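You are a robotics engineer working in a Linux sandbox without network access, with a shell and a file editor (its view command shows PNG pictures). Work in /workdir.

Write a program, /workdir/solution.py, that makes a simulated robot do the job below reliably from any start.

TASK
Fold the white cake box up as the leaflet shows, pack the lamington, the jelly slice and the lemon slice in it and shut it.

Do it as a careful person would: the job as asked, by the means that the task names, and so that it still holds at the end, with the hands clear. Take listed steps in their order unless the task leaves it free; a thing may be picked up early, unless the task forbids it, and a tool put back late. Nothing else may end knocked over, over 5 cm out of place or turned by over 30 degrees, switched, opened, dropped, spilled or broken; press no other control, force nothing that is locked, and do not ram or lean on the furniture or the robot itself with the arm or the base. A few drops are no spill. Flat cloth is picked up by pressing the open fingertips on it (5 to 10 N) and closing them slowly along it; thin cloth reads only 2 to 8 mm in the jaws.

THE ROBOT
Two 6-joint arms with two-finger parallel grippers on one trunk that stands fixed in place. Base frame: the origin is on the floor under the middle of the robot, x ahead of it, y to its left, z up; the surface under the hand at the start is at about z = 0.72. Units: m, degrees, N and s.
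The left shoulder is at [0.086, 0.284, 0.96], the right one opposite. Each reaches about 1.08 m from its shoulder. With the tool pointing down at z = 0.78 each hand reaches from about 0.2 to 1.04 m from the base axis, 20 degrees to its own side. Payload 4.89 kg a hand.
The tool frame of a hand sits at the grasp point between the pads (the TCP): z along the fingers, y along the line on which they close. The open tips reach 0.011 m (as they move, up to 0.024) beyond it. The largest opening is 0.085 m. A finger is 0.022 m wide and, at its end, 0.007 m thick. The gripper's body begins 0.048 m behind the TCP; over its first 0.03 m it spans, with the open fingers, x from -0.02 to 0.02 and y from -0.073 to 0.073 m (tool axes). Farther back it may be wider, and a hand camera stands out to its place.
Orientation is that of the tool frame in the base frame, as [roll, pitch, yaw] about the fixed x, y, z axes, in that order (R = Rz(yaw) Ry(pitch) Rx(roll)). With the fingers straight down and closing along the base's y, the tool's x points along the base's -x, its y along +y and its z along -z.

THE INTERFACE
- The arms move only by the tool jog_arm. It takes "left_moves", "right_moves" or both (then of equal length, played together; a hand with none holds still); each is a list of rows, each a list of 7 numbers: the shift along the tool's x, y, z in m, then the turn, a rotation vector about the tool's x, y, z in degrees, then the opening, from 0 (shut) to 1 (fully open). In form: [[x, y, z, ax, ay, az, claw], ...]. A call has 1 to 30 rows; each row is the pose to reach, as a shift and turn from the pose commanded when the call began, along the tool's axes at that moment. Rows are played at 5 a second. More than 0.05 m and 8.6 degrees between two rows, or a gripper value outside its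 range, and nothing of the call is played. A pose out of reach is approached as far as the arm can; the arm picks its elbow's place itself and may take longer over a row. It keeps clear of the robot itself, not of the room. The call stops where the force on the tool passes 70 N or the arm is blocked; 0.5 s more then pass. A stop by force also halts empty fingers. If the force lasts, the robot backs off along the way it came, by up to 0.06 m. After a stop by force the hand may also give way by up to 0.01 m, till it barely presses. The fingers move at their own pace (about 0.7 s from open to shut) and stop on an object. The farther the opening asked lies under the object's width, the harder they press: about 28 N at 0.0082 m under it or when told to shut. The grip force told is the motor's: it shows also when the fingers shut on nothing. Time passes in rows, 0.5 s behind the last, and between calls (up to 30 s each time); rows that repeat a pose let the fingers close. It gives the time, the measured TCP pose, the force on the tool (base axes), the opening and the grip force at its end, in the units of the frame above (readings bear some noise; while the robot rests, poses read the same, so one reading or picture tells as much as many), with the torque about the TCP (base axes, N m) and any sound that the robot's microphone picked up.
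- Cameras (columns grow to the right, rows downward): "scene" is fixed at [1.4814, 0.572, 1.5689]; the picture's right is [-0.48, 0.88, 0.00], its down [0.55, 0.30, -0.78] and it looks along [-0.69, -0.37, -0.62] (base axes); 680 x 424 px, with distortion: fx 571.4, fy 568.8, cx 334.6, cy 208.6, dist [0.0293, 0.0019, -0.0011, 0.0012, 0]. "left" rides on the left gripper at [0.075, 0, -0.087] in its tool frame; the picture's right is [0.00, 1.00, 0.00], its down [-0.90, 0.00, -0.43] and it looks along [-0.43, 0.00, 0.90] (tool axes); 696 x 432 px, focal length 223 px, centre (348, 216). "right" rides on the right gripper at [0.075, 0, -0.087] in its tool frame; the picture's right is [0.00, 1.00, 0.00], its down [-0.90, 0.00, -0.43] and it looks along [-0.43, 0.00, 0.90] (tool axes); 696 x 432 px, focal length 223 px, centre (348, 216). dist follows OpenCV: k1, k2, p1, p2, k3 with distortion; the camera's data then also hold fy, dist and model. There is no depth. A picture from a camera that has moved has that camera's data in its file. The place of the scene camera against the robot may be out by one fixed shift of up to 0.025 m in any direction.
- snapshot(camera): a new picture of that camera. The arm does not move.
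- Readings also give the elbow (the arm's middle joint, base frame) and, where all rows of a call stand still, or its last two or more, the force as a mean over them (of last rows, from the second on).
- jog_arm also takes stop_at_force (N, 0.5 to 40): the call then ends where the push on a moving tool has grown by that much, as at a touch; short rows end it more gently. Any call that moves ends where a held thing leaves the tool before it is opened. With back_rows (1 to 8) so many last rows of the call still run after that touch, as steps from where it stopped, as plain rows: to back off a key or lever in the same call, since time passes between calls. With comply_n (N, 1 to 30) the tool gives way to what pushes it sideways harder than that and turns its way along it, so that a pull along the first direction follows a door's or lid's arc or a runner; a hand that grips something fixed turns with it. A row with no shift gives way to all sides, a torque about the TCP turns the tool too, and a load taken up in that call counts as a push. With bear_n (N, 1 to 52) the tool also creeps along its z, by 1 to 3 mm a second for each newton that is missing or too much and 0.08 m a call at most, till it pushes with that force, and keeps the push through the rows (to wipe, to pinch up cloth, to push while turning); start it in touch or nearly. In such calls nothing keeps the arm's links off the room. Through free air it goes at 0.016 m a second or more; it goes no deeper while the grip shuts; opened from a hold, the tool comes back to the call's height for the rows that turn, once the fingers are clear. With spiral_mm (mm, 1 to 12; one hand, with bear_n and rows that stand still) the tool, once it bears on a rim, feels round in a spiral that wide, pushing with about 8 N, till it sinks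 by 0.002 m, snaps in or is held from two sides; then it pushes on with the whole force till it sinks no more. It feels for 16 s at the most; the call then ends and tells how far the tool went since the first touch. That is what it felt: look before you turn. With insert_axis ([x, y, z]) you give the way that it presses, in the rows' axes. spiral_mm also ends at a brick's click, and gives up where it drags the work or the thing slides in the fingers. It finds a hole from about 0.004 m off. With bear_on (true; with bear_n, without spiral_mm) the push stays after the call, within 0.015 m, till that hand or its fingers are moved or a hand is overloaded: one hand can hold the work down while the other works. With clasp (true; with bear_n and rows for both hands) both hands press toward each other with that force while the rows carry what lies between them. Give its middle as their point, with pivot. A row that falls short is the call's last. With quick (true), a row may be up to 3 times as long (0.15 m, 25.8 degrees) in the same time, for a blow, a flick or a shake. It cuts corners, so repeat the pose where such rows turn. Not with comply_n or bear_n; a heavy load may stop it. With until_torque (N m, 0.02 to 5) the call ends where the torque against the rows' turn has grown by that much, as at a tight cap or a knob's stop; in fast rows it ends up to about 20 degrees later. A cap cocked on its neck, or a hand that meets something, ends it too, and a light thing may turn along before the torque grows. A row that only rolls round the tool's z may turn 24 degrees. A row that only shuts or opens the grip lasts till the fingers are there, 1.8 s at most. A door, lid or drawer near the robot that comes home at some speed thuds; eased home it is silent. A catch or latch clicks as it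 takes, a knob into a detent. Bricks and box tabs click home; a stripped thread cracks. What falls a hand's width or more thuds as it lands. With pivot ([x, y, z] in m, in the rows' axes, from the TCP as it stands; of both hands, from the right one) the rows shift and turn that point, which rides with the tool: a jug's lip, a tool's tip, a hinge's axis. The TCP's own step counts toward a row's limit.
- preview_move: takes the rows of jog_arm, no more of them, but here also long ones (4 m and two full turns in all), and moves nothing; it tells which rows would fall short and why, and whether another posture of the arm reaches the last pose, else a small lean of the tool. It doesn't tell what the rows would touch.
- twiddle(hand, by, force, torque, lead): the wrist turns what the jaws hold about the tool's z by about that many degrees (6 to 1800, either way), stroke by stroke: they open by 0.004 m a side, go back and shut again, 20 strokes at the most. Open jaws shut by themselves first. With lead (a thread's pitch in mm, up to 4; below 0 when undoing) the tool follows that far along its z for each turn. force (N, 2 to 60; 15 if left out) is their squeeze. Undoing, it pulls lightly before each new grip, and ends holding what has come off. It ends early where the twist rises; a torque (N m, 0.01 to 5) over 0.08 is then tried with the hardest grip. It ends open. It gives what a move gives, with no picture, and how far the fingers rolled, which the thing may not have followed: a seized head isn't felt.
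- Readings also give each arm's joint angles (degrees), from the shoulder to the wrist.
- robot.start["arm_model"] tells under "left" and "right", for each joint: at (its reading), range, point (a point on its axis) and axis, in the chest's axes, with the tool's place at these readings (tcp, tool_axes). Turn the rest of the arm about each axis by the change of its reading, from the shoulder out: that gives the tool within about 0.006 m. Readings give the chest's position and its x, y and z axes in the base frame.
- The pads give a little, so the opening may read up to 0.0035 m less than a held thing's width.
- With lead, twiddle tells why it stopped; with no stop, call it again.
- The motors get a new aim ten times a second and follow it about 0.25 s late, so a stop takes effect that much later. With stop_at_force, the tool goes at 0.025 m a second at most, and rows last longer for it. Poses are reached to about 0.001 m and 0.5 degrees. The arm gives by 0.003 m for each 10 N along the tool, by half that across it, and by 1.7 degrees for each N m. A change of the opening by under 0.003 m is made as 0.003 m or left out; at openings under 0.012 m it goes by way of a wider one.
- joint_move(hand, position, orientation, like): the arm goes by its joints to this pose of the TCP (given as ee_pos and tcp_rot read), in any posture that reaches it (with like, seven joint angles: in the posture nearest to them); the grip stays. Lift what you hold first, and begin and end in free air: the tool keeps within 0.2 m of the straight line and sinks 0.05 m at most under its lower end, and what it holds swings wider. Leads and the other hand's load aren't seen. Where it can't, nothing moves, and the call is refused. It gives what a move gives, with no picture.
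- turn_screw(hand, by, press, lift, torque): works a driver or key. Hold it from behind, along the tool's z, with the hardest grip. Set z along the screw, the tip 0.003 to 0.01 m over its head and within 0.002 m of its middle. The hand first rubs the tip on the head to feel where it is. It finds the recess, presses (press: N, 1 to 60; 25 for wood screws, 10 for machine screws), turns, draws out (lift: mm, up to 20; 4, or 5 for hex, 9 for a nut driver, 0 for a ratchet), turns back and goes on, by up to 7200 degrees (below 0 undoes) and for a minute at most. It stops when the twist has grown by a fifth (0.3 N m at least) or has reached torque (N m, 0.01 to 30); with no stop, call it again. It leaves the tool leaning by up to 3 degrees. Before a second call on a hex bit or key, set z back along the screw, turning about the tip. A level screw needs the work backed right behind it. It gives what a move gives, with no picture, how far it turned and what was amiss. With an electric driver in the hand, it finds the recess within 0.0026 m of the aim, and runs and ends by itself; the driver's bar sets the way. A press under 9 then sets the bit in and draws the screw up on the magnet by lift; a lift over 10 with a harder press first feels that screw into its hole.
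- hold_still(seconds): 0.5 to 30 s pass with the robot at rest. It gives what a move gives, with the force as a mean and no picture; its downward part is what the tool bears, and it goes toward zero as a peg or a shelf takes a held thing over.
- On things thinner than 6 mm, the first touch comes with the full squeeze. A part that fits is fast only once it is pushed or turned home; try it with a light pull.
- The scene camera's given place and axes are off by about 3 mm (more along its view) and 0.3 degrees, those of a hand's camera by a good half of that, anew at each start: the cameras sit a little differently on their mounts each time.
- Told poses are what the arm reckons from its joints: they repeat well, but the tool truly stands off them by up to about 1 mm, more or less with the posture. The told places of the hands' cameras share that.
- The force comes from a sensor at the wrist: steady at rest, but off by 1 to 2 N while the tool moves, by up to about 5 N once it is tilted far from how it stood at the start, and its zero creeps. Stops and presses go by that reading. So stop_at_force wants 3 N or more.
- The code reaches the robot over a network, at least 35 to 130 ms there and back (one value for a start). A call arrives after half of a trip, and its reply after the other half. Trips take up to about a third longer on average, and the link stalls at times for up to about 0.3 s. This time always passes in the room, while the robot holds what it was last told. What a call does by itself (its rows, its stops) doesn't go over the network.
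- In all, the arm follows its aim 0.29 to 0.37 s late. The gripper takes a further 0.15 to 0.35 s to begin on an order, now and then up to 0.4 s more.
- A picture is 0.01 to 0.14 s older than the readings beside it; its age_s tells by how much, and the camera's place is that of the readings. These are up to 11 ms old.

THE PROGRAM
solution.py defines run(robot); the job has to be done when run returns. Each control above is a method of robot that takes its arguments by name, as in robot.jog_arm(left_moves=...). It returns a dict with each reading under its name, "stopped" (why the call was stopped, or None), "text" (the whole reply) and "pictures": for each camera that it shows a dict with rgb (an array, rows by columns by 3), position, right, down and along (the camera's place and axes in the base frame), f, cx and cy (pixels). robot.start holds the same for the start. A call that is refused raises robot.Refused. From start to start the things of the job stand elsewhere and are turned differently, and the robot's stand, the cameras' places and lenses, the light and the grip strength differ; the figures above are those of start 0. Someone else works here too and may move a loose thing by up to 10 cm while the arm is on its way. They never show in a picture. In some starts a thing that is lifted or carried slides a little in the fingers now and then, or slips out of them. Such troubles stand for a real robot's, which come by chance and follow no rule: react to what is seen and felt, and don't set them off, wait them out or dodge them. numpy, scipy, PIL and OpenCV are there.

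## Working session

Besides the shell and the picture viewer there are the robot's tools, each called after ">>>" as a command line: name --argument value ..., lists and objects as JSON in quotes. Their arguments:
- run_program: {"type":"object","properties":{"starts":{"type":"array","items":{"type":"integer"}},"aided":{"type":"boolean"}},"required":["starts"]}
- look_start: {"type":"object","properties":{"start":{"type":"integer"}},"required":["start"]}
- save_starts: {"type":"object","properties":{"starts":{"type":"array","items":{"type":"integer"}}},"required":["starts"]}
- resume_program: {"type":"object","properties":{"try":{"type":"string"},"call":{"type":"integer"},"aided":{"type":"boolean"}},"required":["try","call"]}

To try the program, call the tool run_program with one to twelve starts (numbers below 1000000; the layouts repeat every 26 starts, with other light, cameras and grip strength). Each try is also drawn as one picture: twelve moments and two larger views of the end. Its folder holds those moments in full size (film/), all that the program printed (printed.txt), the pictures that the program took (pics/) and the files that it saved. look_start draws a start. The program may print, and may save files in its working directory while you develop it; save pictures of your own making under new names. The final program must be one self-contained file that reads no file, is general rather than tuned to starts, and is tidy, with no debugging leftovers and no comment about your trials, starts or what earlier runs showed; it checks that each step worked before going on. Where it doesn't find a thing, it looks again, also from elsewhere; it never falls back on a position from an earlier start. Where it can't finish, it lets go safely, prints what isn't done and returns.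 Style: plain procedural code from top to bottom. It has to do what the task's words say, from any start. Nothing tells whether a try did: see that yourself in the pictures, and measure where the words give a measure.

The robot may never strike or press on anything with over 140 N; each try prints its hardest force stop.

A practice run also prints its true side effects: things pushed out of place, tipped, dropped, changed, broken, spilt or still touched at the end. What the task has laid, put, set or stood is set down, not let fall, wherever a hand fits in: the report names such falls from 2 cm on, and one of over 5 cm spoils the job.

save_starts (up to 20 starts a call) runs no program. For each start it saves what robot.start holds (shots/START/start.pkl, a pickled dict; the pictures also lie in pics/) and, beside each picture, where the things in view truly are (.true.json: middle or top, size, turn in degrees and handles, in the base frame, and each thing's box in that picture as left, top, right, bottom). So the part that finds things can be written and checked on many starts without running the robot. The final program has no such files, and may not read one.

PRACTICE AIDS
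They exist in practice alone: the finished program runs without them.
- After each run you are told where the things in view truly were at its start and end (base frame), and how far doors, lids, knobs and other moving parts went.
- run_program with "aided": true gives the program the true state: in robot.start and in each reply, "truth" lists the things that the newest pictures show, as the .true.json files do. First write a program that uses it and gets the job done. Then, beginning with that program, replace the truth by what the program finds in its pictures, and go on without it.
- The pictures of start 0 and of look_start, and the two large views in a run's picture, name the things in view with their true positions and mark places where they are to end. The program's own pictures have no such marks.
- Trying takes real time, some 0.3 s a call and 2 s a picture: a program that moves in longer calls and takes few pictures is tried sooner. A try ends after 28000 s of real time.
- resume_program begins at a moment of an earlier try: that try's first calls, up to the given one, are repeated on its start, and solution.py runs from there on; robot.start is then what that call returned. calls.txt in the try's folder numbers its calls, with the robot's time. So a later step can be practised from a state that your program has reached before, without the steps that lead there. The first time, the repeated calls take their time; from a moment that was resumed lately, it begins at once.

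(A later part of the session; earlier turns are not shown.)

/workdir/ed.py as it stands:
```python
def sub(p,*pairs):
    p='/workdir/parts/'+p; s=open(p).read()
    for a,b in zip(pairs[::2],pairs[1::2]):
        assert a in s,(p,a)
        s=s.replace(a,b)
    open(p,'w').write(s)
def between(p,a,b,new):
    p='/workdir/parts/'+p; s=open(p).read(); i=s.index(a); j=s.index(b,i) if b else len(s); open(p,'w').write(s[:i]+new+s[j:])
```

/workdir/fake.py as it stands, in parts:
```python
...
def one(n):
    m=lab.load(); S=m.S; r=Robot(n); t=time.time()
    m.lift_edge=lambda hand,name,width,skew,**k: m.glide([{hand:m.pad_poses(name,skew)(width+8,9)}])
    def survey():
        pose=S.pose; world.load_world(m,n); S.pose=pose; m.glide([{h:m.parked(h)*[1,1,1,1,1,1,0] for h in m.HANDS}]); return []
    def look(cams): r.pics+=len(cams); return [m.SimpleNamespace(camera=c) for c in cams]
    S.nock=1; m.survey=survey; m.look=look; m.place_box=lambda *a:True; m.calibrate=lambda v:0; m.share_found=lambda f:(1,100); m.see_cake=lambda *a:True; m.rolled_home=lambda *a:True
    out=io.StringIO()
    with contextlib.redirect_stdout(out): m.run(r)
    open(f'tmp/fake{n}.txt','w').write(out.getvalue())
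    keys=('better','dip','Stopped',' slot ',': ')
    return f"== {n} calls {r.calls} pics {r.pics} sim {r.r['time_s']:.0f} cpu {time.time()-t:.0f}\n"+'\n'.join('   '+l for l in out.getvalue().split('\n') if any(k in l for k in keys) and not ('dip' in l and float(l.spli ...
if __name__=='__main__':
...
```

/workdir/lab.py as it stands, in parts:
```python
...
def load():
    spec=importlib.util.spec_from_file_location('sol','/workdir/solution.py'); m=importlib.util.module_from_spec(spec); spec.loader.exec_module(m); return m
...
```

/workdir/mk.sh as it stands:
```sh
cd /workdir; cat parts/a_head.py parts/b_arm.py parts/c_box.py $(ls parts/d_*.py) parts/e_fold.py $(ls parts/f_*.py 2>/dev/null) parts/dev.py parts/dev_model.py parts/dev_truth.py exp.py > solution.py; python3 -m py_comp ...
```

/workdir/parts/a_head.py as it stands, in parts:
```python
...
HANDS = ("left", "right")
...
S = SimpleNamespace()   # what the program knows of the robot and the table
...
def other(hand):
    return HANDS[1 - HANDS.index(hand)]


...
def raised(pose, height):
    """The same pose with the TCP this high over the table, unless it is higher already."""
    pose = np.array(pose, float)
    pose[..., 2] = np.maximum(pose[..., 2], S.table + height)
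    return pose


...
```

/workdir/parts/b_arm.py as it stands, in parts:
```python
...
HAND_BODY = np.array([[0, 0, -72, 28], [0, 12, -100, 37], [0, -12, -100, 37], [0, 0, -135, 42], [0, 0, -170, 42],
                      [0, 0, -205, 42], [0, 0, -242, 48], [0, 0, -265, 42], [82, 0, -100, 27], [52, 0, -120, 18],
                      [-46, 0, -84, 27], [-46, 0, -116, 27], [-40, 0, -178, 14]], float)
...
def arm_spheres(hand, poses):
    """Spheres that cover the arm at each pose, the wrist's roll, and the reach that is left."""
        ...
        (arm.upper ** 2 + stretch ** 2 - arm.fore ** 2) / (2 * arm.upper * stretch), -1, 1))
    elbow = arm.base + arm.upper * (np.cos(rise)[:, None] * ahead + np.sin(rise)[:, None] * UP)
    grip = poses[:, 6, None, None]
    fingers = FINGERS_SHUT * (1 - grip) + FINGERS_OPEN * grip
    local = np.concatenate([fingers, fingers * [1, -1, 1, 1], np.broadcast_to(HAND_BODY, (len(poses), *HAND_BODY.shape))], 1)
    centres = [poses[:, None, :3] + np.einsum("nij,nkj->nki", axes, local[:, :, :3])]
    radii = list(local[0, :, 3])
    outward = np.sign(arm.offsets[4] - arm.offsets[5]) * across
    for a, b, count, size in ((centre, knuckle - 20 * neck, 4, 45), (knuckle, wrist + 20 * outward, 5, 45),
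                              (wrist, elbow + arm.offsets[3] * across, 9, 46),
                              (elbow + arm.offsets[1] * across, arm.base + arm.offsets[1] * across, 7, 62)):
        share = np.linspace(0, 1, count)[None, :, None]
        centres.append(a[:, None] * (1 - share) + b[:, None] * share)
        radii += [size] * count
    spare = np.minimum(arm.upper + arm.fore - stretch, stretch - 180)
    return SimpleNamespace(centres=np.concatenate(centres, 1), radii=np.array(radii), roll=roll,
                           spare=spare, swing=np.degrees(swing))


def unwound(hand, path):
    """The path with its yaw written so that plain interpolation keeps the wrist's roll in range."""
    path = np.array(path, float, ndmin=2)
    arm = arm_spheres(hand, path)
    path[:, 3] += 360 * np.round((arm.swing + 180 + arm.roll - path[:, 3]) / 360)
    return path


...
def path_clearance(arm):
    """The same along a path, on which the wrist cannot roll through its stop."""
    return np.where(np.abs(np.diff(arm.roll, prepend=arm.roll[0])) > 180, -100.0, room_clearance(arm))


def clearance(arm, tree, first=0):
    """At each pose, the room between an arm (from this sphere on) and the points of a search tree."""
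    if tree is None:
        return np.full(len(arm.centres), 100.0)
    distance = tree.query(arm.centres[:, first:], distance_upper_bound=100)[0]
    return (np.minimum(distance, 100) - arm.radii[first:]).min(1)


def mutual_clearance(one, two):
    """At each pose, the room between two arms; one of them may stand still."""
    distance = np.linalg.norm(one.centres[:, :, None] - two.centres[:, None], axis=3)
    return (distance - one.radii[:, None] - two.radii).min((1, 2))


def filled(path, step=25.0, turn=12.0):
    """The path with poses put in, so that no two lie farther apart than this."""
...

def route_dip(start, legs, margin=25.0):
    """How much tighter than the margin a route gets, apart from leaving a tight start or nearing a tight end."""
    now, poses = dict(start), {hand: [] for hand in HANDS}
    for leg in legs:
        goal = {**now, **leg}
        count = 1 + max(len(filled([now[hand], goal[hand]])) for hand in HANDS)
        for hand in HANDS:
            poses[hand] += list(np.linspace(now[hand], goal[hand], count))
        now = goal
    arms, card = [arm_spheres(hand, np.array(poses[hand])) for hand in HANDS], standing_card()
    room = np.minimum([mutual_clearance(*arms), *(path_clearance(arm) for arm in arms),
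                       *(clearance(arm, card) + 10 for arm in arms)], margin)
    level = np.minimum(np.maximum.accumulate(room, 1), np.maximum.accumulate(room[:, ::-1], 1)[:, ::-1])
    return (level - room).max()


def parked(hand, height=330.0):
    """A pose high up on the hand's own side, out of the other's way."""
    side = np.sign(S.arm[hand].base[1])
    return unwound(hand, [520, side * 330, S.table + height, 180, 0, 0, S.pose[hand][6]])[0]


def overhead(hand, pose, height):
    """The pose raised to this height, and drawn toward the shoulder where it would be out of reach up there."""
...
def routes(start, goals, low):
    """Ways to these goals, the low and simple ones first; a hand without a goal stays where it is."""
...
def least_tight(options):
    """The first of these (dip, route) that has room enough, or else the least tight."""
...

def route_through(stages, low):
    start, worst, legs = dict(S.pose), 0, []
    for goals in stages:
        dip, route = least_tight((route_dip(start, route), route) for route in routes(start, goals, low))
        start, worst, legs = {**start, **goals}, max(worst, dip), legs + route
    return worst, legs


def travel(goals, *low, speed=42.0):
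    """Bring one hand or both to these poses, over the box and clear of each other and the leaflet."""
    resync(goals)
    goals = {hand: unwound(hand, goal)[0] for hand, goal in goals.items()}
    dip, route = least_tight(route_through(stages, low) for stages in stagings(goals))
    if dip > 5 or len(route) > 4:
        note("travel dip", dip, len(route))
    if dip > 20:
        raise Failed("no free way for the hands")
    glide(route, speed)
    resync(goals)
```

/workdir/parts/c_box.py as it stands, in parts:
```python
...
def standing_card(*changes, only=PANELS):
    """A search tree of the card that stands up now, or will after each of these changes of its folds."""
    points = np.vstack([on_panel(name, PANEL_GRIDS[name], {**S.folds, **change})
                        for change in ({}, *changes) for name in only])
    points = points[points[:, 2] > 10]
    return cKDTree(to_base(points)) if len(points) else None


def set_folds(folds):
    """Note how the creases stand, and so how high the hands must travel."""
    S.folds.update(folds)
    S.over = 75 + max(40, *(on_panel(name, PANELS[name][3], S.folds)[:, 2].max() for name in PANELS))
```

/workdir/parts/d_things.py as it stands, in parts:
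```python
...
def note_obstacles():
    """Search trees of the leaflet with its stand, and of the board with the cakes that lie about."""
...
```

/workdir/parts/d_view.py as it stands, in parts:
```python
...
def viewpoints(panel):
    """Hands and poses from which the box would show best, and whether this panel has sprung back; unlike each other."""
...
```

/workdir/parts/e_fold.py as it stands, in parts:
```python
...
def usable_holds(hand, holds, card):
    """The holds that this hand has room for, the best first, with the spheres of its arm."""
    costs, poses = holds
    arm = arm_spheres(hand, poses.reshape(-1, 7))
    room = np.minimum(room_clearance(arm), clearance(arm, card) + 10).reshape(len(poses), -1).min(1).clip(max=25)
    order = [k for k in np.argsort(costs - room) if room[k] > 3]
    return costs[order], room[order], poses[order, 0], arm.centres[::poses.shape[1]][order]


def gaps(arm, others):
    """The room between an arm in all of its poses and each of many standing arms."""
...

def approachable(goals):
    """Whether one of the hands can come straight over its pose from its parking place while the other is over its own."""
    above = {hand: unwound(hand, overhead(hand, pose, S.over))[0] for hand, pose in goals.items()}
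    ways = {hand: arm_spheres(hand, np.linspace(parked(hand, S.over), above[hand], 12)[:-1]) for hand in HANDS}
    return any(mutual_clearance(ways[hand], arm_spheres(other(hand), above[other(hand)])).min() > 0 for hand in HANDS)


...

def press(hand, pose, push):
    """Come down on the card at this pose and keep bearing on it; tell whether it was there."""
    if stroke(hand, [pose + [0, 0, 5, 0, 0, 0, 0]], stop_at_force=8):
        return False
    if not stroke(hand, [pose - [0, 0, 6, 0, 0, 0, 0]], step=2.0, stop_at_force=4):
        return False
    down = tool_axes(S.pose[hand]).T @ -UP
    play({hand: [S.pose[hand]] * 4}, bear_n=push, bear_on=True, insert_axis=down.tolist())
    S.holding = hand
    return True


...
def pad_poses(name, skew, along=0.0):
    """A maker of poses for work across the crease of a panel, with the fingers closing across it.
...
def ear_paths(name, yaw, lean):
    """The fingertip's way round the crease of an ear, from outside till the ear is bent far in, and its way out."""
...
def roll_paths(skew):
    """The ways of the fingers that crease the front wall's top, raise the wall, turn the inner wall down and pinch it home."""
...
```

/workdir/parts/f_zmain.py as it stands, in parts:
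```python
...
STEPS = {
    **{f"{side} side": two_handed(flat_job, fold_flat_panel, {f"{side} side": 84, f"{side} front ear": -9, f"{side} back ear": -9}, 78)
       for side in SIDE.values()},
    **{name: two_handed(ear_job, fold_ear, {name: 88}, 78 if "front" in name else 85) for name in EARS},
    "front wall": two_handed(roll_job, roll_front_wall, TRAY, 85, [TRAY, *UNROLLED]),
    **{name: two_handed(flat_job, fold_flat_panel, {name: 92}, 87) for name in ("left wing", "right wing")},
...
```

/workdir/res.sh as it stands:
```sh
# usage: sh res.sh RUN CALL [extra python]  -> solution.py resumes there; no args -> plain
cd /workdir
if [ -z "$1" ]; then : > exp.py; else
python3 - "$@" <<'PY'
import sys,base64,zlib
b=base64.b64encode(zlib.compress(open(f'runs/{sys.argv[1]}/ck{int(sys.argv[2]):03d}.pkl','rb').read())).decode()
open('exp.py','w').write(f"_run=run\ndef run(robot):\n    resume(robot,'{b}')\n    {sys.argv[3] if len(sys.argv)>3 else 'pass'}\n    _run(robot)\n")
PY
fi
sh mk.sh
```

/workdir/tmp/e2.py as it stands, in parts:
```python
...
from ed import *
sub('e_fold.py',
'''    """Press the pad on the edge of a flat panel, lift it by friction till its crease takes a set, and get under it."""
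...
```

View /workdir/runs/044_start63/film.png

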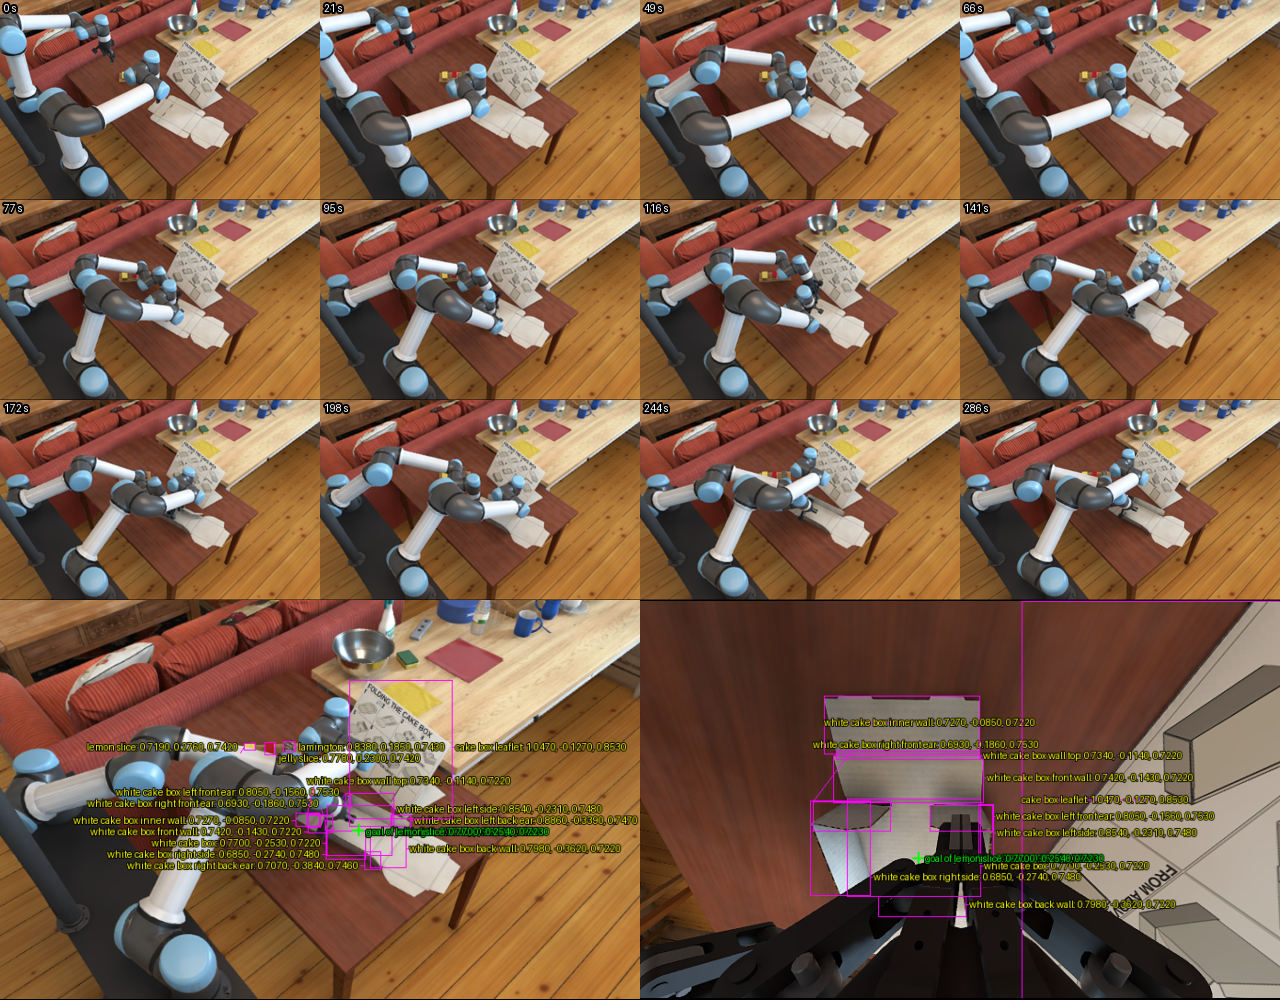

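```bash
cd /workdir && cat lab.py | head -60; cat tmp/rt.py; ls runs/044_start63 | head -30; ls runs/044_start63 | tail -8; cat world.py
```

```text
# offline access to kept pictures
import pickle,glob,cv2,numpy as np,importlib.util
def load():
    spec=importlib.util.spec_from_file_location('sol','/workdir/solution.py'); m=importlib.util.module_from_spec(spec); spec.loader.exec_module(m); return m
def recs(run):
    out=[]
    for f in sorted(glob.glob(f'/workdir/runs/{run}/keep*.pkl')):
        r=pickle.load(open(f,'rb'))
        for p in r['pics'].values(): p['rgb']=cv2.imdecode(p['rgb'],1)
        out.append(r)
    return out
def sheet(ims,nc,sc=1.0,path='/workdir/tmp/m.png'):
    h,w=max(i.shape[0] for i in ims),max(i.shape[1] for i in ims)
    W=np.zeros((h*((len(ims)+nc-1)//nc),w*nc,3),'u1')
    for k,i in enumerate(ims): W[h*(k//nc):h*(k//nc)+i.shape[0],w*(k%nc):w*(k%nc)+i.shape[1]]=i if i.ndim==3 else i[...,None]
    cv2.imwrite(path,cv2.resize(W,None,fx=sc,fy=sc,interpolation=cv2.INTER_AREA if sc<1 else cv2.INTER_CUBIC)[...,::-1])
STARTS=[0,1,3,4,7,8,9,11,13,15,21,22]
def setup(m,n):
    S=m.S; m.read_arm_model(pickle.load(open(f'/workdir/shots/{n%26}/start.pkl','rb')))
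    S.table=720.0; S.folds={}; S.obstacles={}; S.mounts={c:np.zeros(6) for c in m.CAMERAS}; S.T={}; S.fresh=set()
def views(m,R,tags=None):
    out=[]
    for r in R:
        if tags is None or r['tag'] in tags:
            m.S.pose=r['pose']; out+=[m.make_view(c,p) for c,p in r['pics'].items()]
    return out
def truth(m,R):
    S=m.S; S.T={}
    for r in R:
        for T in r['truth'].values():
            for t in T: S.T[m.short(t['name'])]=t
    S.fresh=set(S.T); return m.truth_box()
def draw(m,view,f=None,sc=1):
    im=view.rgb.copy(); im[~view.free]=im[~view.free]*0.5+[0,0,70]; im=cv2.resize(im.clip(0,255).astype('u1'),None,fx=sc,fy=sc,interpolation=cv2.INTER_CUBIC)
    if f is not None:
        for p,h in zip(f.pixels[f.shows],f.hit[f.shows]): cv2.circle(im,tuple((((p+0.5)*sc-0.5)*16).round().astype(int)),20,(0,255,0) if h else (255,0,255),-1,shift=4)
    return im
def rec(run,k):
    r=pickle.load(open(f'/workdir/runs/{run}/keep{k:03d}.pkl','rb'))
    for p in r['pics'].values(): p['rgb']=cv2.imdecode(p['rgb'],1)
    return r
def restore(m,run,*ks):
    """state as at picture ks[0]; views of pictures ks"""
    S=m.S; R=[rec(run,k) for k in ks]; vars(S).update(R[0]['state']); S.T=R[-1]['T']; S.last={'time_s':R[0]['time']}; S.kept=ks[-1]
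    S.fresh={m.short(t['name']) for r in R for T in r['truth'].values() for t in T}; S.obstacles={}
    if hasattr(S,'blocks'): m.note_obstacles()
    pics={c:p for r in R for c,p in r['pics'].items()}
    class Rb:
        def snapshot(s,camera): return {'pictures':pics}
    S.robot=Rb()
    return m.look(list(pics))
def true_state(m):
    S=m.S; S.box=m.truth_box(); S.folds={k:v['now'] for k,v in S.T.items() if 'now' in v and k in m.PANELS}
import sys; sys.path.insert(0,'/workdir'); import lab,numpy as np,pickle
m=lab.load(); S=m.S; np.set_printoptions(precision=0,linewidth=220)
st,T,last=pickle.load(open(f'runs/{sys.argv[1]}/ck{int(sys.argv[2]):03d}.pkl','rb')); vars(S).update(st); S.T=T; S.last=last; S.fresh=set(); m.note_obstacles()
c=m.STEPS[sys.argv[3]].plan(sys.argv[3]); goals={c.holder:m.raised(c.hold,105),c.worker:m.raised(c.start,S.over)}; goals={h:m.unwound(h,g)[0] for h,g in goals.items()}
print(c.worker,'box',S.box,'over',S.over,'leaflet',S.leaflet); print(S.pose); print(goals)
def parts(start,legs):
    now, poses = dict(start), {hand: [] for hand in m.HANDS}; ends=[]
    for leg in legs:
        goal = {**now, **leg}; count = 1 + max(len(m.filled([now[h], goal[h]])) for h in m.HANDS)
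        for h in m.HANDS: poses[h] += list(np.linspace(now[h], goal[h], count))
        now = goal; ends.append(len(poses['left']))
    arms, card = [m.arm_spheres(h, np.array(poses[h])) for h in m.HANDS], m.standing_card()
    room = np.minimum([m.mutual_clearance(*arms), *(m.path_clearance(a) for a in arms), *(m.clearance(a, card) + 10 for a in arms)], 25)
    level = np.minimum(np.maximum.accumulate(room, 1), np.maximum.accumulate(room[:, ::-1], 1)[:, ::-1]); d=level-room
    return ' '.join(f"{n}:{d[i].max():.0f}@{np.searchsorted(ends,d[i].argmax(),'right')}(room {room[i][d[i].argmax()]:.0f})" for i,n in enumerate(['mut','L','R','cL','cR']) if d[i].max()>3)
import time; t=time.time(); S.robot=None; m.resync=lambda g:None; m.glide=lambda r,s:print('route',len(r)); m.travel(goals); print(time.time()-t)
calls.txt
ck029.pkl
ck055.pkl
ck080.pkl
ck097.pkl
film
film.png
keep001.pkl
keep002.pkl
keep003.pkl
keep004.pkl
keep005.pkl
keep006.pkl
keep007.pkl
keep008.pkl
keep009.pkl
keep010.pkl
keep011.pkl
keep012.pkl
keep013.pkl
keep014.pkl
keep015.pkl
keep016.pkl
keep017.pkl
keep018.pkl
keep019.pkl
keep020.pkl
keep021.pkl
keep022.pkl
keep023.pkl
keep029.pkl
keep030.pkl
keep031.pkl
keep032.pkl
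keep033.pkl
pics
printed.txt
solution.py
# offline world of a layout, from truth files and the survey results
import json,glob,pickle,numpy as np
TH=pickle.load(open('/workdir/tmp/things.pkl','rb'))
def load_world(m,n):
    S=m.S; T={}
    m.read_arm_model(pickle.load(open(f'/workdir/shots/{n}/start.pkl','rb')))
    for f in glob.glob(f'/workdir/shots/{n}/pics/*.true.json'):
        for t in json.load(open(f))['things']: T[t['name']]=t
    P=lambda k,d=0:np.r_[1000*np.array(T[k]['centre'][:2]),m.wrap(T[k]['yaw']+d)]
    S.table=720.0; S.box=P('white cake box',-90); S.folds={}; m.set_folds({}); S.packed={}; S.holding=None; S.layout=None; S.locked=False
    S.blocks={k:(P(k),10) for k in m.CAKES}
    a,b=P('lamington'),P('lemon slice'); S.blocks['board']=(np.r_[(a+b)[:2]/2,m.bearing(a-b)+90],0)
    if n in TH: S.leaflet,S.corners=TH[n]['leaflet'],TH[n]['corners']
    elif 'cake box leaflet' in T:
        S.leaflet=P('cake box leaflet',-90); y=S.leaflet[1]-110; S.corners=np.array([[200,y],[1350,y+780]])
    else: S.leaflet=np.array([1190,-200,177.0]); S.corners=np.array([[520,-660],[1300,510]])
    m.note_obstacles()
    S.pose={h:np.zeros(7) for h in m.HANDS}; S.pose={h:m.parked(h) for h in m.HANDS}
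LAYOUTS=[i for i in range(26) if i!=17]
```

```bash
cd /workdir && cat > tmp/mc.py <<'E'
import sys; sys.path.insert(0,'/workdir'); import lab,numpy as np,pickle
m=lab.load(); S=m.S; np.set_printoptions(precision=0,linewidth=220)
st,T,last=pickle.load(open('runs/044_start63/ck097.pkl','rb')); vars(S).update(st); S.T=T; S.last=last; S.fresh=set(); m.note_obstacles()
print(vars(S.arm['left']),vars(S.arm['right']))
name='right front ear'; c=m.STEPS[name].plan(name); print(c)
names=['f']*10+['h']*13+['w3']*4+['w1']*5+['fore']*9+['up']*7
def who(a,b):
    d=np.linalg.norm(a.centres[:,:,None]-b.centres[:,None],axis=3)-a.radii[:,None]-b.radii
    for k in range(len(d)):
        i,j=np.unravel_index(d[k].argmin(),d[k].shape); print(k,round(d[k].min()),names[i],i,names[j],j,a.centres[min(k,len(a.centres)-1),i],b.centres[min(k,len(b.centres)-1),j])
inw,away=m.ear_paths(name,*c.style)
who(m.arm_spheres(c.worker,np.array(inw+away)),m.arm_spheres(c.holder,c.hold))
r=lab.rec('044_start63',33); P=r['state']['pose']; print(P)
who(m.arm_spheres('right',P['right']),m.arm_spheres('left',P['left']))
print(last['left_joint angles'],last['left_elbow'],last['right_joint angles'],last['right_elbow'])
for h in m.HANDS: print(m.arm_spheres(h,st['pose'][h]).centres[0,23:])
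E
python3 tmp/mc.py
```

```text
{'base': array([ 60., 420., 960.]), 'offsets': array([   0., -138., -138.,   -7.,   -7., -134., -134.]), 'neck': np.float64(100.05184999999994), 'tool': np.float64(242.04033198965584), 'upper': np.float64(425.0025351225674), 'fore': np.float64(392.0732819754477)} {'base': array([  60., -420.,  960.]), 'offsets': array([  0., 138., 138.,   7.,   7., 134., 134.]), 'neck': np.float64(99.96375999999991), 'tool': np.float64(241.97001206892298), 'upper': np.float64(425.0467922872255), 'fore': np.float64(391.9772949977807)}
namespace(score=np.float64(-2.837049386440338), worker='right', holder='left', style=(0, 4), start=array([ 873., -118.,  757.,  104.,    4.,   -1.,    0.]), hold=array([ 708., -246.,  750.,  194.,  -31.,   -8.,    0.]))
0 16 fore 37 h 17 [ 586. -310. 1074.] [ 572. -281.  974.]
1 20 fore 36 h 17 [ 619. -299. 1070.] [ 572. -281.  974.]
2 21 fore 36 h 17 [ 611. -292. 1075.] [ 572. -281.  974.]
3 23 fore 36 h 17 [ 602. -287. 1081.] [ 572. -281.  974.]
4 24 fore 35 h 17 [ 637. -274. 1065.] [ 572. -281.  974.]
5 21 fore 35 h 17 [ 626. -274. 1069.] [ 572. -281.  974.]
6 19 w3 26 w1 31 [ 690. -128. 1004.] [ 618. -106.  924.]
7 12 w3 26 w1 31 [ 676. -136. 1002.] [ 618. -106.  924.]
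8 9 w3 26 w1 31 [ 666. -148.  999.] [ 618. -106.  924.]
9 8 fore 34 h 17 [ 626. -296. 1053.] [ 572. -281.  974.]
10 8 fore 34 h 17 [ 621. -306. 1052.] [ 572. -281.  974.]
11 9 fore 34 h 17 [ 619. -316. 1052.] [ 572. -281.  974.]
12 14 fore 34 h 17 [ 621. -327. 1051.] [ 572. -281.  974.]
13 20 fore 34 h 17 [ 627. -337. 1049.] [ 572. -281.  974.]
14 14 fore 34 h 17 [ 621. -327. 1051.] [ 572. -281.  974.]
15 9 fore 34 h 17 [ 619. -316. 1052.] [ 572. -281.  974.]
16 8 fore 34 h 17 [ 621. -306. 1052.] [ 572. -281.  974.]
17 8 fore 34 h 17 [ 626. -296. 1053.] [ 572. -281.  974.]
18 9 w3 26 w1 31 [ 666. -148.  999.] [ 618. -106.  924.]
19 12 w3 26 w1 31 [ 676. -136. 1002.] [ 618. -106.  924.]
20 19 w3 26 w1 31 [ 690. -128. 1004.] [ 618. -106.  924.]
21 71 fore 34 h 17 [ 651. -268. 1112.] [ 572. -281.  974.]
{'left': array([ 707., -246.,  750.,  194.,  -31.,   -7.,    0.]), 'right': array([ 873., -118.,  852.,  104.,    4.,   -1.,    0.])}
0 68 fore 37 h 17 [ 578. -312. 1128.] [ 572. -279.  976.]
[-5.7, -4.4, 0.0, 107.9, 103.7, 89.9, -5.5] [0.0289, 0.4101, 1.384] [12.1, 46.8, 0.0, 62.2, 109.1, 89.9, -91.7] [0.362, -0.3481, 1.251]
[[ 520.  330. 1292.]
 [ 480.  326. 1292.]
 [ 440.  322. 1292.]
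 [ 401.  318. 1292.]
 [ 420.  320. 1292.]
 [ 417.  357. 1292.]
 [ 413.  393. 1292.]
 [ 410.  430. 1292.]
 [ 406.  467. 1292.]
 [ 408.  447. 1292.]
 [ 361.  442. 1303.]
 [ 313.  437. 1315.]
 [ 266.  433. 1326.]
 [ 218.  428. 1338.]
 [ 171.  424. 1349.]
 [ 124.  419. 1361.]
 [  76.  414. 1372.]
 [  29.  410. 1384.]
 [  41.  279. 1384.]
 [  47.  280. 1313.]
 [  52.  280. 1242.]
 [  57.  281. 1172.]
 [  63.  282. 1101.]
 [  68.  282. 1031.]
 [  74.  283.  960.]]
[[ 795. -124. 1122.]
 [ 756. -133. 1122.]
 [ 717. -141. 1122.]
 [ 678. -150. 1122.]
 [ 697. -145. 1122.]
 [ 705. -181. 1122.]
 [ 713. -217. 1122.]
 [ 721. -253. 1122.]
 [ 728. -289. 1122.]
 [ 724. -270. 1122.]
 [ 679. -279. 1138.]
 [ 634. -289. 1154.]
 [ 588. -299. 1170.]
 [ 543. -309. 1186.]
 [ 498. -318. 1202.]
 [ 453. -328. 1218.]
 [ 407. -338. 1234.]
 [ 362. -348. 1250.]
 [ 335. -220. 1250.]
 [ 284. -231. 1202.]
 [ 233. -242. 1153.]
 [ 183. -252. 1105.]
 [ 132. -263. 1057.]
 [  82. -274. 1008.]
 [  31. -285.  960.]]
```

```bash
cd /workdir && cat > tmp/mc2.py <<'E'
import sys; sys.path.insert(0,'/workdir'); import lab,numpy as np,pickle,glob
m=lab.load(); S=m.S; np.set_printoptions(precision=0,linewidth=220)
k=int(sorted(glob.glob('runs/044_start38/keep*'))[-1][-7:-4]); r=lab.rec('044_start38',k); vars(S).update(r['state']); S.T=r['T']; S.last={'time_s':0}; S.fresh=set(); m.note_obstacles()
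print(k,S.pose,S.holding)
names=['f']*10+['h']*13+['w3']*4+['w1']*5+['fore']*9+['up']*7
def who(a,b):
    d=np.linalg.norm(a.centres[:,:,None]-b.centres[:,None],axis=3)-a.radii[:,None]-b.radii
    for k in range(len(d)):
        i,j=np.unravel_index(d[k].argmin(),d[k].shape); print(k,round(d[k].min()),names[i],i,names[j],j,a.centres[min(k,len(a.centres)-1),i],b.centres[min(k,len(b.centres)-1),j])
pad=m.pad_poses('front wall',90)
S.pose['left']=m.unwound('left',m.raised(pad(11.6,17,30,0),100))[0]; S.pose['right'][2]+=30
m.set_folds(m.TRAY)
S.pose={h:m.overhead(h,S.pose[h],S.over) for h in m.HANDS}
hand,pose=next(m.viewpoints('front wall')); print(hand,pose)
m.resync=lambda g:None
def play(rows):
    n=len(rows['left']); who(m.arm_spheres('left',np.array(rows['left'])),m.arm_spheres('right',np.array(rows['right']))); print(np.array(rows['right'])[:8]); sys.exit()
m.play=play
m.travel({hand:pose,m.other(hand):m.parked(m.other(hand))})
E
python3 tmp/mc2.py
```

```text
45 {'left': array([780., 183., 853.,  98.,   3.,   0.,   1.]), 'right': array([558., 146., 749., 233., -14., -18.,   0.])} right
right [584. 192. 880. 278.  -0.  -0.   0.]
0 travel dip 4.4 6
0 39 w3 26 h 22 [ 577.  193. 1092.] [ 540.  126. 1031.]
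1 30 w3 26 h 22 [ 577.  193. 1092.] [ 543.  135. 1034.]
2 17 w3 26 h 22 [ 577.  193. 1092.] [ 548.  148. 1038.]
3 -3 w3 26 h 16 [ 577.  193. 1092.] [ 531.  115. 1095.]
4 -23 w3 26 h 16 [ 577.  193. 1092.] [ 542.  132. 1103.]
5 -41 w3 26 h 16 [ 577.  193. 1092.] [ 554.  149. 1109.]
6 -58 w3 26 h 15 [ 577.  193. 1092.] [ 568.  169. 1078.]
7 -71 w3 26 h 15 [ 577.  193. 1092.] [ 577.  181. 1082.]
8 -76 w3 26 h 15 [ 577.  193. 1092.] [ 582.  189. 1084.]
9 -76 w3 26 h 15 [ 577.  193. 1092.] [ 584.  192. 1085.]
10 -73 w1 27 h 15 [ 593.  192. 1096.] [ 584.  192. 1085.]
11 -75 w1 27 h 16 [ 585.  198. 1105.] [ 584.  192. 1122.]
12 -78 w3 25 h 16 [ 592.  206. 1120.] [ 584.  192. 1122.]
13 -61 w3 25 h 16 [ 576.  218. 1138.] [ 584.  192. 1122.]
14 -52 f 9 h 12 [602. 197. 983.] [596. 194. 980.]
15 -43 f 9 h 13 [ 590.  207. 1002.] [ 584.  192. 1015.]
16 -38 f 9 h 13 [ 578.  217. 1020.] [ 584.  192. 1015.]
17 -41 f 7 h 21 [575. 241. 997.] [578. 238. 996.]
18 -16 f 7 h 21 [ 563.  254. 1015.] [578. 238. 996.]
19 6 f 9 h 22 [ 545.  252. 1074.] [ 579.  232. 1058.]
20 22 f 9 h 16 [ 535.  265. 1092.] [ 584.  192. 1122.]
21 32 f 9 h 16 [ 527.  275. 1107.] [ 584.  192. 1122.]
22 40 f 9 h 16 [ 522.  282. 1116.] [ 584.  192. 1122.]
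23 43 f 9 h 16 [ 520.  285. 1120.] [ 584.  192. 1122.]
[[558. 148. 851. 234. -13. -17.   0.]
 [560. 151. 853. 238. -12. -16.   0.]
 [563. 156. 857. 243. -11. -14.   0.]
 [567. 163. 861. 249.  -9. -11.   0.]
 [571. 169. 865. 256.  -7.  -9.   0.]
 [575. 176. 869. 262.  -5.  -6.   0.]
 [579. 182. 874. 268.  -3.  -4.   0.]
 [582. 188. 877. 273.  -1.  -2.   0.]]
```

```bash
cd /workdir && ls runs/044_start38/film; python3 -c "
import cv2
im=cv2.imread('runs/044_start38/film.png'); print(im.shape); cv2.imwrite('tmp/m.png',im[600:,:640])"
```

```text
00_0s.png
01_20s.png
02_52s.png
03_76s.png
04_99s.png
05_155s.png
06_187s.png
07_241s.png
08_303s.png
09_383s.png
10_451s.png
11_545s.png
(1000, 1280, 3)
```

```bash
cd /workdir && cat > tmp/mv.py <<'E'
# when did things move? usage: mv.py RUN...
import sys,glob,pickle,numpy as np
for run in sys.argv[1:]:
    last={}
    for f in sorted(glob.glob(f'/workdir/runs/{run}/keep*.pkl')):
        r=pickle.load(open(f,'rb'))
        for T in r['truth'].values():
            for t in T:
                if 'white cake box' in t['name']: continue
                c=np.array(t['centre'])*1000
                if t['name'] not in last: print(run,f[-7:-4],'first',t['name'],c.round(),t.get('size')) if t['name'] not in('lamington','jelly slice','lemon slice','cake box leaflet','small serving board') else 0
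                elif np.abs(c-last[t['name']][0]).max()>0.9 and np.abs(c-last[t['name']][0]).max()<60: print(run,last[t['name']][1],'->',f[-7:-4],round(r['time']),t['name'],(c-last[t['name']][0]).round())
                last[t['name']]=c,f[-7:-4]
E
python3 tmp/mv.py 044_start36 044_start34 044_start32 044_start59 044_start38 043_start27 043_start29 043_start31 043_start39 | cut -c1-160; grep -E "choice|dip|better|CHECK|>>" runs/044_start36/printed.txt | cut -c1-200
```

```text
044_start36 034 -> 050 540 cake box leaflet [ 2. -2.  0.]
044_start36 069 -> 070 789 lamington [4. 0. 0.]
044_start36 072 -> 073 822 lemon slice [0. 0. 1.]
044_start36 073 -> 074 834 lamington [-1.  0.  0.]
044_start36 077 -> 078 888 lamington [1. 0. 0.]
044_start36 077 -> 078 888 lemon slice [ 0. -1.  0.]
044_start34 089 -> 090 973 jelly slice [1. 0. 0.]
044_start59 072 -> 073 867 lamington [2. 2. 0.]
044_start59 081 -> 082 943 lamington [0. 0. 1.]
044_start59 081 -> 082 943 jelly slice [0. 0. 1.]
044_start59 081 -> 082 943 lemon slice [0. 0. 1.]
044_start59 082 -> 083 986 lamington [ 0.  1. -1.]
044_start59 082 -> 083 986 jelly slice [ 1.  1. -1.]
044_start59 082 -> 083 986 lemon slice [ 1.  1. -1.]
044_start38 003 first dusting cloth [ 822. -462.  773.] None
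043_start27 079 -> 080 850 lamington [ 1. -1.  0.]
043_start27 085 -> 086 903 lamington [-1.  4.  0.]
043_start27 085 -> 086 903 jelly slice [-1.  3.  0.]
043_start27 090 -> 091 924 lamington [0. 0. 3.]
043_start27 090 -> 091 924 jelly slice [0. 0. 2.]
043_start27 090 -> 091 924 lemon slice [1. 0. 1.]
043_start27 091 -> 092 962 lamington [ 0.  1. -3.]
043_start27 091 -> 092 962 jelly slice [ 0.  0. -2.]
043_start27 091 -> 092 962 lemon slice [ 0.  0. -1.]
043_start29 069 -> 070 806 lamington [ 0. -3.  0.]
043_start29 077 -> 078 916 lamington [ 0. -1.  0.]
043_start29 077 -> 078 916 jelly slice [1. 0. 0.]
043_start31 074 -> 075 783 jelly slice [0. 0. 1.]
043_start31 075 -> 076 820 jelly slice [ 0.  0. -1.]
043_start39 080 -> 081 909 lamington [1. 1. 0.]
043_start39 080 -> 081 909 jelly slice [-1.  0.  0.]
64 CHECKPOINT left side 29
64 left side choice 7 left (90, 4) hold [-39. -54.  30.] 225.0 [-28.  15.]
112 travel dip 2.2 6
120 CHECKPOINT right side 51
120 right side choice 7 right (90, 20) hold [-35.  45.  29.] 180.0 [-4. 11.]
180 CHECKPOINT left front ear 75
180 better place left front ear [746.7  -8.7 -72.9] 11 of 11 31 (array([ 550. ,    0. , -117.9]), 'left')
213 left front ear choice 8 right (90, 4) hold [-45. -40.  27.] 270.0 [0. 0.]
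257 CHECKPOINT right front ear 102
257 right front ear choice 22 right (90, 12) hold [-39.  30.  30.] 180.0 [10. 19.]
301 CHECKPOINT left back ear 118
301 left back ear choice 17 left (180, 12) hold [ 50. -40.  29.] 0.0 [ -6. -11.]
343 CHECKPOINT right back ear 135
343 right back ear choice 17 left (180, 12) hold [50. 40. 29.] 0.0 [ -6. -11.]
385 CHECKPOINT front wall 152
385 front wall choice 9 right 90 hold [-56.   6.  30.] 135.0 [21.  6.]
   >> ['the right forearm leant on something, up to 6 N', 'stopped in row 22 (right hand): the held thing left the tool; the commanded pose is now the measured one']
   >> ['stopped in row 7 (right hand): the held thing left the tool; the commanded pose is now the measured one']
   >> ['heard: click, click']
482 CHECKPOINT left wing 191
482 left wing choice 19 left (90, 20) hold [-225.  -53.   30.] 270.0 [-28.  15.]
540 CHECKPOINT right wing 212
540 right wing choice 12 left (90, 20) hold [-186.   40.   30.] 180.0 [-11. -19.]
594 CHECKPOINT flap 233
594 flap choice 14 left (90, 12) hold [-150.   -0.   27.] 225.0 [0. 0.]
644 CHECKPOINT back wall 253
644 back wall choice 17 left -90 hold [16.  6. 30.] 45.0 [  6. -21.]
694 CHECKPOINT cakes 274
740 CHECKPOINT cakes 299
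789 CHECKPOINT cakes 326
834 CHECKPOINT lid 351
834 lid choice 2 left (90, 12) hold [93. 79. 78.] 180.0 [ 38. -22.]
```

```bash
cd /workdir && cat > tmp/mc3.py <<'E'
import sys; sys.path.insert(0,'/workdir'); import lab,numpy as np,pickle
m=lab.load(); S=m.S; np.set_printoptions(precision=0,linewidth=220)
st,T,last=pickle.load(open('runs/044_start36/ck152.pkl','rb')); vars(S).update(st); S.T=T; S.last=last; S.fresh=set(); m.note_obstacles()
print(S.leaflet,T['cake box leaflet'])
names=['f']*10+['h']*13+['w3']*4+['w1']*5+['fore']*9+['up']*7
a=m.arm_spheres('right',np.array(sum(m.roll_paths(90),[])))
tree=S.obstacles['leaflet']
d,i=tree.query(a.centres); d=d-a.radii
for k in range(0,len(d)):
    j=d[k].argmin()
    if d[k,j]<40: print(k,round(d[k,j]),names[j],j,a.centres[k,j],tree.data[i[k,j]])
E
python3 tmp/mc3.py; ls runs/044_start36/film
```

```text
[ 650. -347.   90.] {'name': 'cake box leaflet', 'centre': [0.65, -0.347, 0.853], 'size': [0.42, 0.193, 0.265], 'yaw': 180.0, 'tilt': 0, 'foot_top_z': [0.72, 0.985], 'time': None}
0 8 w1 31 [ 411. -332.  978.] [ 440. -372.  960.]
1 12 w1 31 [ 417. -325.  981.] [ 440. -372.  960.]
2 22 w1 31 [ 421. -321.  999.] [ 440. -379.  972.]
3 35 w1 31 [ 428. -313. 1018.] [ 440. -385.  985.]
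12 38 w1 31 [ 449. -288.  976.] [ 455. -360.  935.]
17 15 w1 31 [ 425. -319.  983.] [ 440. -372.  960.]
18 -1 w1 31 [ 402. -347.  960.] [ 440. -366.  947.]
19 8 w1 31 [ 388. -366.  933.] [ 440. -360.  935.]
20 21 w1 31 [ 377. -377.  931.] [ 440. -360.  935.]
21 21 w1 31 [ 377. -377.  931.] [ 440. -360.  935.]
22 21 w1 31 [ 377. -377.  931.] [ 440. -360.  935.]
23 12 w1 31 [ 384. -368.  940.] [ 440. -366.  947.]
24 2 w1 31 [ 410. -338.  971.] [ 440. -372.  960.]
25 37 w1 31 [ 441. -300.  998.] [ 440. -372.  960.]
00_0s.png
01_48s.png
02_70s.png
03_105s.png
04_153s.png
05_192s.png
06_282s.png
07_357s.png
08_500s.png
09_685s.png
10_763s.png
11_891s.png
```

```bash
cd /workdir && cat > tmp/e1.py <<'E'
import sys; sys.path.insert(0,'/workdir')
from ed import *
sub('b_arm.py',
"[0, 0, -242, 48], [0, 0, -265, 42]","[0, 0, -242, 50], [0, 0, -265, 50]",
"""(centre, knuckle - 20 * neck, 4, 45), (knuckle, wrist + 20 * outward, 5, 45),
                              (wrist, elbow + arm.offsets[3] * across, 9, 46),
                              (elbow + arm.offsets[1] * across, arm.base + arm.offsets[1] * across, 7, 62)):""",
"""(centre, knuckle - 20 * neck, 4, 52), (knuckle, wrist + 20 * outward, 5, 53),
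                              (wrist, elbow + arm.offsets[3] * across, 9, 55),
                              (elbow + arm.offsets[1] * across, arm.base + arm.offsets[1] * across, 7, 72)):""")
between('b_arm.py','def route_dip','def parked','''def arms_along(start, legs):
    """The spheres of both arms all along a route."""
    now, poses = dict(start), {hand: [] for hand in HANDS}
    for leg in legs:
        goal = {**now, **leg}
        count = 1 + max(len(filled([now[hand], goal[hand]])) for hand in HANDS)
        for hand in HANDS:
            poses[hand] += list(np.linspace(now[hand], goal[hand], count))
        now = goal
    return [arm_spheres(hand, np.array(poses[hand])) for hand in HANDS]


def route_dip(start, legs, margin=20.0):
    """How much tighter than the margin a route gets, apart from leaving a tight start or nearing a tight end."""
    arms, card = arms_along(start, legs), standing_card()
    room = np.minimum([mutual_clearance(*arms), *(path_clearance(arm) for arm in arms),
                       *(clearance(arm, card) + 10 for arm in arms)], margin)
    level = np.minimum(np.maximum.accumulate(room, 1), np.maximum.accumulate(room[:, ::-1], 1)[:, ::-1])
    return (level - room).max()


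''')
between('b_arm.py','def route_through','def travel','''def route_through(stages, low):
    start, legs = dict(S.pose), []
    for goals in stages:
        legs += least_tight((route_dip(start, route), route) for route in routes(start, goals, low))[1]
        start.update(goals)
    return route_dip(S.pose, legs), legs


''')
sub('b_arm.py','if dip > 20:','if dip > 18:')
between('e_fold.py','def approachable','def press(','''def passable(worker, path, hold):
    """Whether the arms get past each other to this work, one of them straight from its parking place, and away again."""
    def free(start, *legs):
        return mutual_clearance(*arms_along(start, legs)).min() > 0

    holder, (first, last), hold = other(worker), unwound(worker, [path[0], path[-1]]), unwound(other(worker), hold)[0]
    above = {worker: overhead(worker, first, S.over), holder: overhead(holder, hold, S.over)}
    return (free({**above, holder: raised(hold, 105)}, {holder: hold})
            and free({worker: raised(last, 100), holder: hold + [0, 0, 30, 0, 0, 0, 0]}, {**above, worker: overhead(worker, last, S.over)})
            and any(free({**above, hand: parked(hand, S.over)}, {hand: above[hand]}) for hand in HANDS))


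def choose_hands(job, enough=np.inf):
    """Share out a job (ways to work, holds, card to keep off) for the most room, or just enough; None if there is none."""
    ways, holds, card = job
    best = None
    for worker in HANDS:
        usable = None
        for cost, style, path in ways:
            poses = filled([raised(path[0], S.over), *path], 40, 15)
            unlike = np.unique(np.round(poses / [25, 25, 25, 15, 6, 6, 0.5]), return_index=True, axis=0)[1]
            arm = arm_spheres(worker, poses[np.sort(unlike)])
            own_room = min(path_clearance(arm).min(), 20)
            if own_room <= 0 or own_room < enough < np.inf:
                continue
            costs, rooms, poses, spheres = usable = usable or usable_holds(other(worker), holds, card)
            for k in range(0, len(costs), 16):
                part = slice(k, k + 16)
                room = np.minimum(rooms[part], own_room)
                if best and (room - costs[part]).max() - cost <= best.score and enough == np.inf:
                    continue
                room = np.minimum(room, gaps(arm, spheres[part]))
                score = np.where(room > 0, room - (costs[part] + cost if enough == np.inf else 0), -np.inf)
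                hold = poses[part][score.argmax()]
                if score.max() > (best.score if best else -np.inf) and passable(worker, path, hold):
                    best = SimpleNamespace(score=score.max(), worker=worker, holder=other(worker), style=style, start=path[0], hold=hold)
                if best and best.score >= enough:
                    return best
    return best


''')
sub('e_fold.py','.min(1).clip(max=25)','.min(1).clip(max=20)')
E
python3 tmp/e1.py; sh res.sh
python3 - <<'E'
s=open('/workdir/fake.py').read()
s=s.replace("""    S.nock=1;""","""    play=m.play; low={}
    def spy(rows,**o):
        count=max(len(p) for p in rows.values())
        A=[m.arm_spheres(h,np.array([*rows[h],*[rows[h][-1]]*(count-len(rows[h]))]) if h in rows else np.repeat(S.pose[h][None],count,0)) for h in m.HANDS]
        for k,v in (('mut',m.mutual_clearance(*A).min()),('leaf',min(m.clearance(a,S.obstacles.get('leaflet')).min() for a in A)),('spare',min(a.spare.min() for a in A))):
            if v<low.get(k,(99,))[0]: low[k]=(round(float(v)),round(r.r['time_s']))
        return play(rows,**o)
    m.play=spy
    S.nock=1;""").replace("cpu {time.time()-t:.0f}","cpu {time.time()-t:.0f} {low}").replace("keys=('better','dip','Stopped',' slot ',': ')","keys=('better','dip','Stopped',': ')")
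open('/workdir/fake.py','w').write(s)
E
OMP_NUM_THREADS=1 timeout 570 python3 fake.py > tmp/fa.txt 2>&1; cut -c1-170 tmp/fa.txt
```

```text
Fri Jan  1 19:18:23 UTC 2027
== 0 calls 212 pics 61 sim 626 cpu 20 {'leaf': (9, 590), 'mut': (12, 606), 'spare': (30, 482)}

== 1 calls 231 pics 65 sim 663 cpu 63 {'leaf': (6, 464), 'mut': (8, 86), 'spare': (14, 505)}
   137 better place right front ear [637.  49. -32.] 7 of 10 153 (array([610.,  40., -17.]), 'left')
   438 better place back wall [610.  40. -17.] 3 of 3 11 (array([550.,   0., -77.]), 'left')
   571 travel dip 5.7 3
== 2 calls 232 pics 65 sim 679 cpu 55 {'leaf': (5, 472), 'mut': (-12, 95), 'spare': (30, 504)}
   64 better place right side [620.  78.  13.] 11 of 12 151 (array([610., 120.,  13.]), 'left')
   608 better place lid [610. 120.  13.] 1 of 1 2 (array([550.,   0.,  13.]), 'left')
== 3 calls 234 pics 65 sim 662 cpu 56 {'leaf': (3, 475), 'mut': (7, 158), 'spare': (-3, 571)}
   130 better place right front ear [667.   8. -43.] 9 of 10 153 (array([ 550.,    0., -148.]), 'left')
   600 better place lid [ 550.    0. -148.] 1 of 1 6 (array([ 550.,    0., -118.]), 'left')
== 4 calls 223 pics 63 sim 646 cpu 34 {'leaf': (17, 368), 'spare': (24, 113), 'mut': (3, 81)}
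   258 better place front wall [721. 145. -74.] 7 of 7 101 (array([610.,   0., -14.]), 'left')
== 5 calls 209 pics 61 sim 598 cpu 17 {'leaf': (26, 561), 'mut': (-3, 78), 'spare': (28, 493)}

== 6 calls 229 pics 65 sim 651 cpu 43 {'leaf': (28, 0), 'mut': (-3, 430), 'spare': (21, 420)}
   61 better place right side [ 679. -128.    3.] 9 of 12 151 (array([550.,   0., -27.]), 'left')
   439 better place back wall [550.   0. -27.] 3 of 3 11 (array([550.,   0., -72.]), 'left')
== 7 calls 235 pics 63 sim 696 cpu 37 {'leaf': (11, 656), 'mut': (10, 458), 'spare': (11, 528)}
   165 better place right front ear [747. 223. -27.] 10 of 10 145 (array([ 490.,   80., -147.]), 'left')
== 8 calls 232 pics 65 sim 690 cpu 47 {'leaf': (5, 651), 'spare': (12, 519), 'mut': (11, 451)}
   144 better place right front ear [685.  86. -85.] 9 of 10 151 (array([ 520.,   80., -130.]), 'left')
   628 better place lid [ 520.   80. -130.] 1 of 1 3 (array([ 550.,    0., -115.]), 'left')
== 9 calls 219 pics 63 sim 637 cpu 23 {'leaf': (28, 0), 'spare': (21, 132), 'mut': (-2, 80)}
   143 better place right front ear [ 807. -166.   65.] 10 of 10 56 (array([ 610., -160.,  110.]), 'left')
== 10 calls 229 pics 65 sim 654 cpu 53 {'leaf': (23, 577), 'spare': (24, 37), 'mut': (3, 81)}
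   103 better place left front ear [744. -10. -73.] 8 of 11 153 (array([580.,   0., -13.]), 'left')
   443 better place back wall [580.   0. -13.] 3 of 3 13 (array([550.,   0., -73.]), 'left')
== 11 calls 227 pics 63 sim 659 cpu 19 {'leaf': (26, 82), 'mut': (2, 69), 'spare': (18, 130)}
   63 travel dip 13.5 6
   153 better place right front ear [ 766. -252.  104.] 10 of 10 11 (array([550.,   0., 104.]), 'left')
== 12 calls 244 pics 65 sim 710 cpu 42 {'leaf': (9, 441), 'mut': (-2, 109), 'spare': (24, 555)}
   73 better place right side [630. 122.   8.] 11 of 12 152 (array([640., 160.,   8.]), 'left')
   644 better place lid [640. 160.   8.] 1 of 1 2 (array([550.,  40.,   8.]), 'left')
== 13 calls 217 pics 63 sim 621 cpu 26 {'leaf': (28, 0), 'mut': (12, 600), 'spare': (22, 506)}
   100 better place left front ear [ 807. -226.   44.] 11 of 11 66 (array([670., -40., 104.]), 'left')
== 14 calls 231 pics 65 sim 671 cpu 46 {'leaf': (3, 632), 'mut': (-3, 101), 'spare': (34, 605)}
   70 better place right side [680.  43. -13.] 9 of 12 156 (array([580., 120., -13.]), 'left')
   459 better place back wall [580. 120. -13.] 3 of 3 19 (array([ 550.,    0., -103.]), 'left')
== 15 calls 233 pics 65 sim 673 cpu 37 {'leaf': (28, 0), 'spare': (27, 360), 'mut': (3, 98)}
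   63 better place right side [ 834. -195.   65.] 6 of 12 152 (array([ 670., -200.,   50.]), 'left')
   337 better place left wing [ 670. -200.   50.] 6 of 6 7 (array([610., -40., 110.]), 'left')
   386 travel dip 6.6 9
== 16 calls 228 pics 63 sim 655 cpu 30 {'leaf': (16, 75), 'mut': (-7, 115), 'spare': (22, 532)}
   139 better place right front ear [671.  44. -30.] 10 of 10 85 (array([610.,   0., -15.]), 'left')
== 18 calls 234 pics 67 sim 661 cpu 47 {'leaf': (28, 0), 'spare': (19, 640), 'mut': (10, 171)}
   63 better place right side [ 866. -181.   66.] 7 of 12 155 (array([ 700., -120.,  -54.]), 'right')
   377 better place right wing [ 700. -120.  -54.] 2 of 5 152 (array([ 790., -200.,  -54.]), 'left')
   459 better place back wall [ 790. -200.  -54.] 3 of 3 15 (array([670., -40.,  66.]), 'left')
== 19 calls 218 pics 63 sim 627 cpu 23 {'leaf': (28, 0), 'mut': (3, 83), 'spare': (26, 407)}
   105 better place left front ear [ 765. -241.   45.] 11 of 11 49 (array([640., -80., 105.]), 'left')
== 20 calls 215 pics 61 sim 632 cpu 16 {'leaf': (9, 264), 'mut': (-2, 39), 'spare': (25, 495)}

== 21 calls 221 pics 63 sim 635 cpu 17 {'leaf': (21, 155), 'mut': (7, 167), 'spare': (12, 562)}
   564 better place lid [ 700. -149.   74.] 1 of 1 2 (array([550.,   0.,  74.]), 'left')
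```

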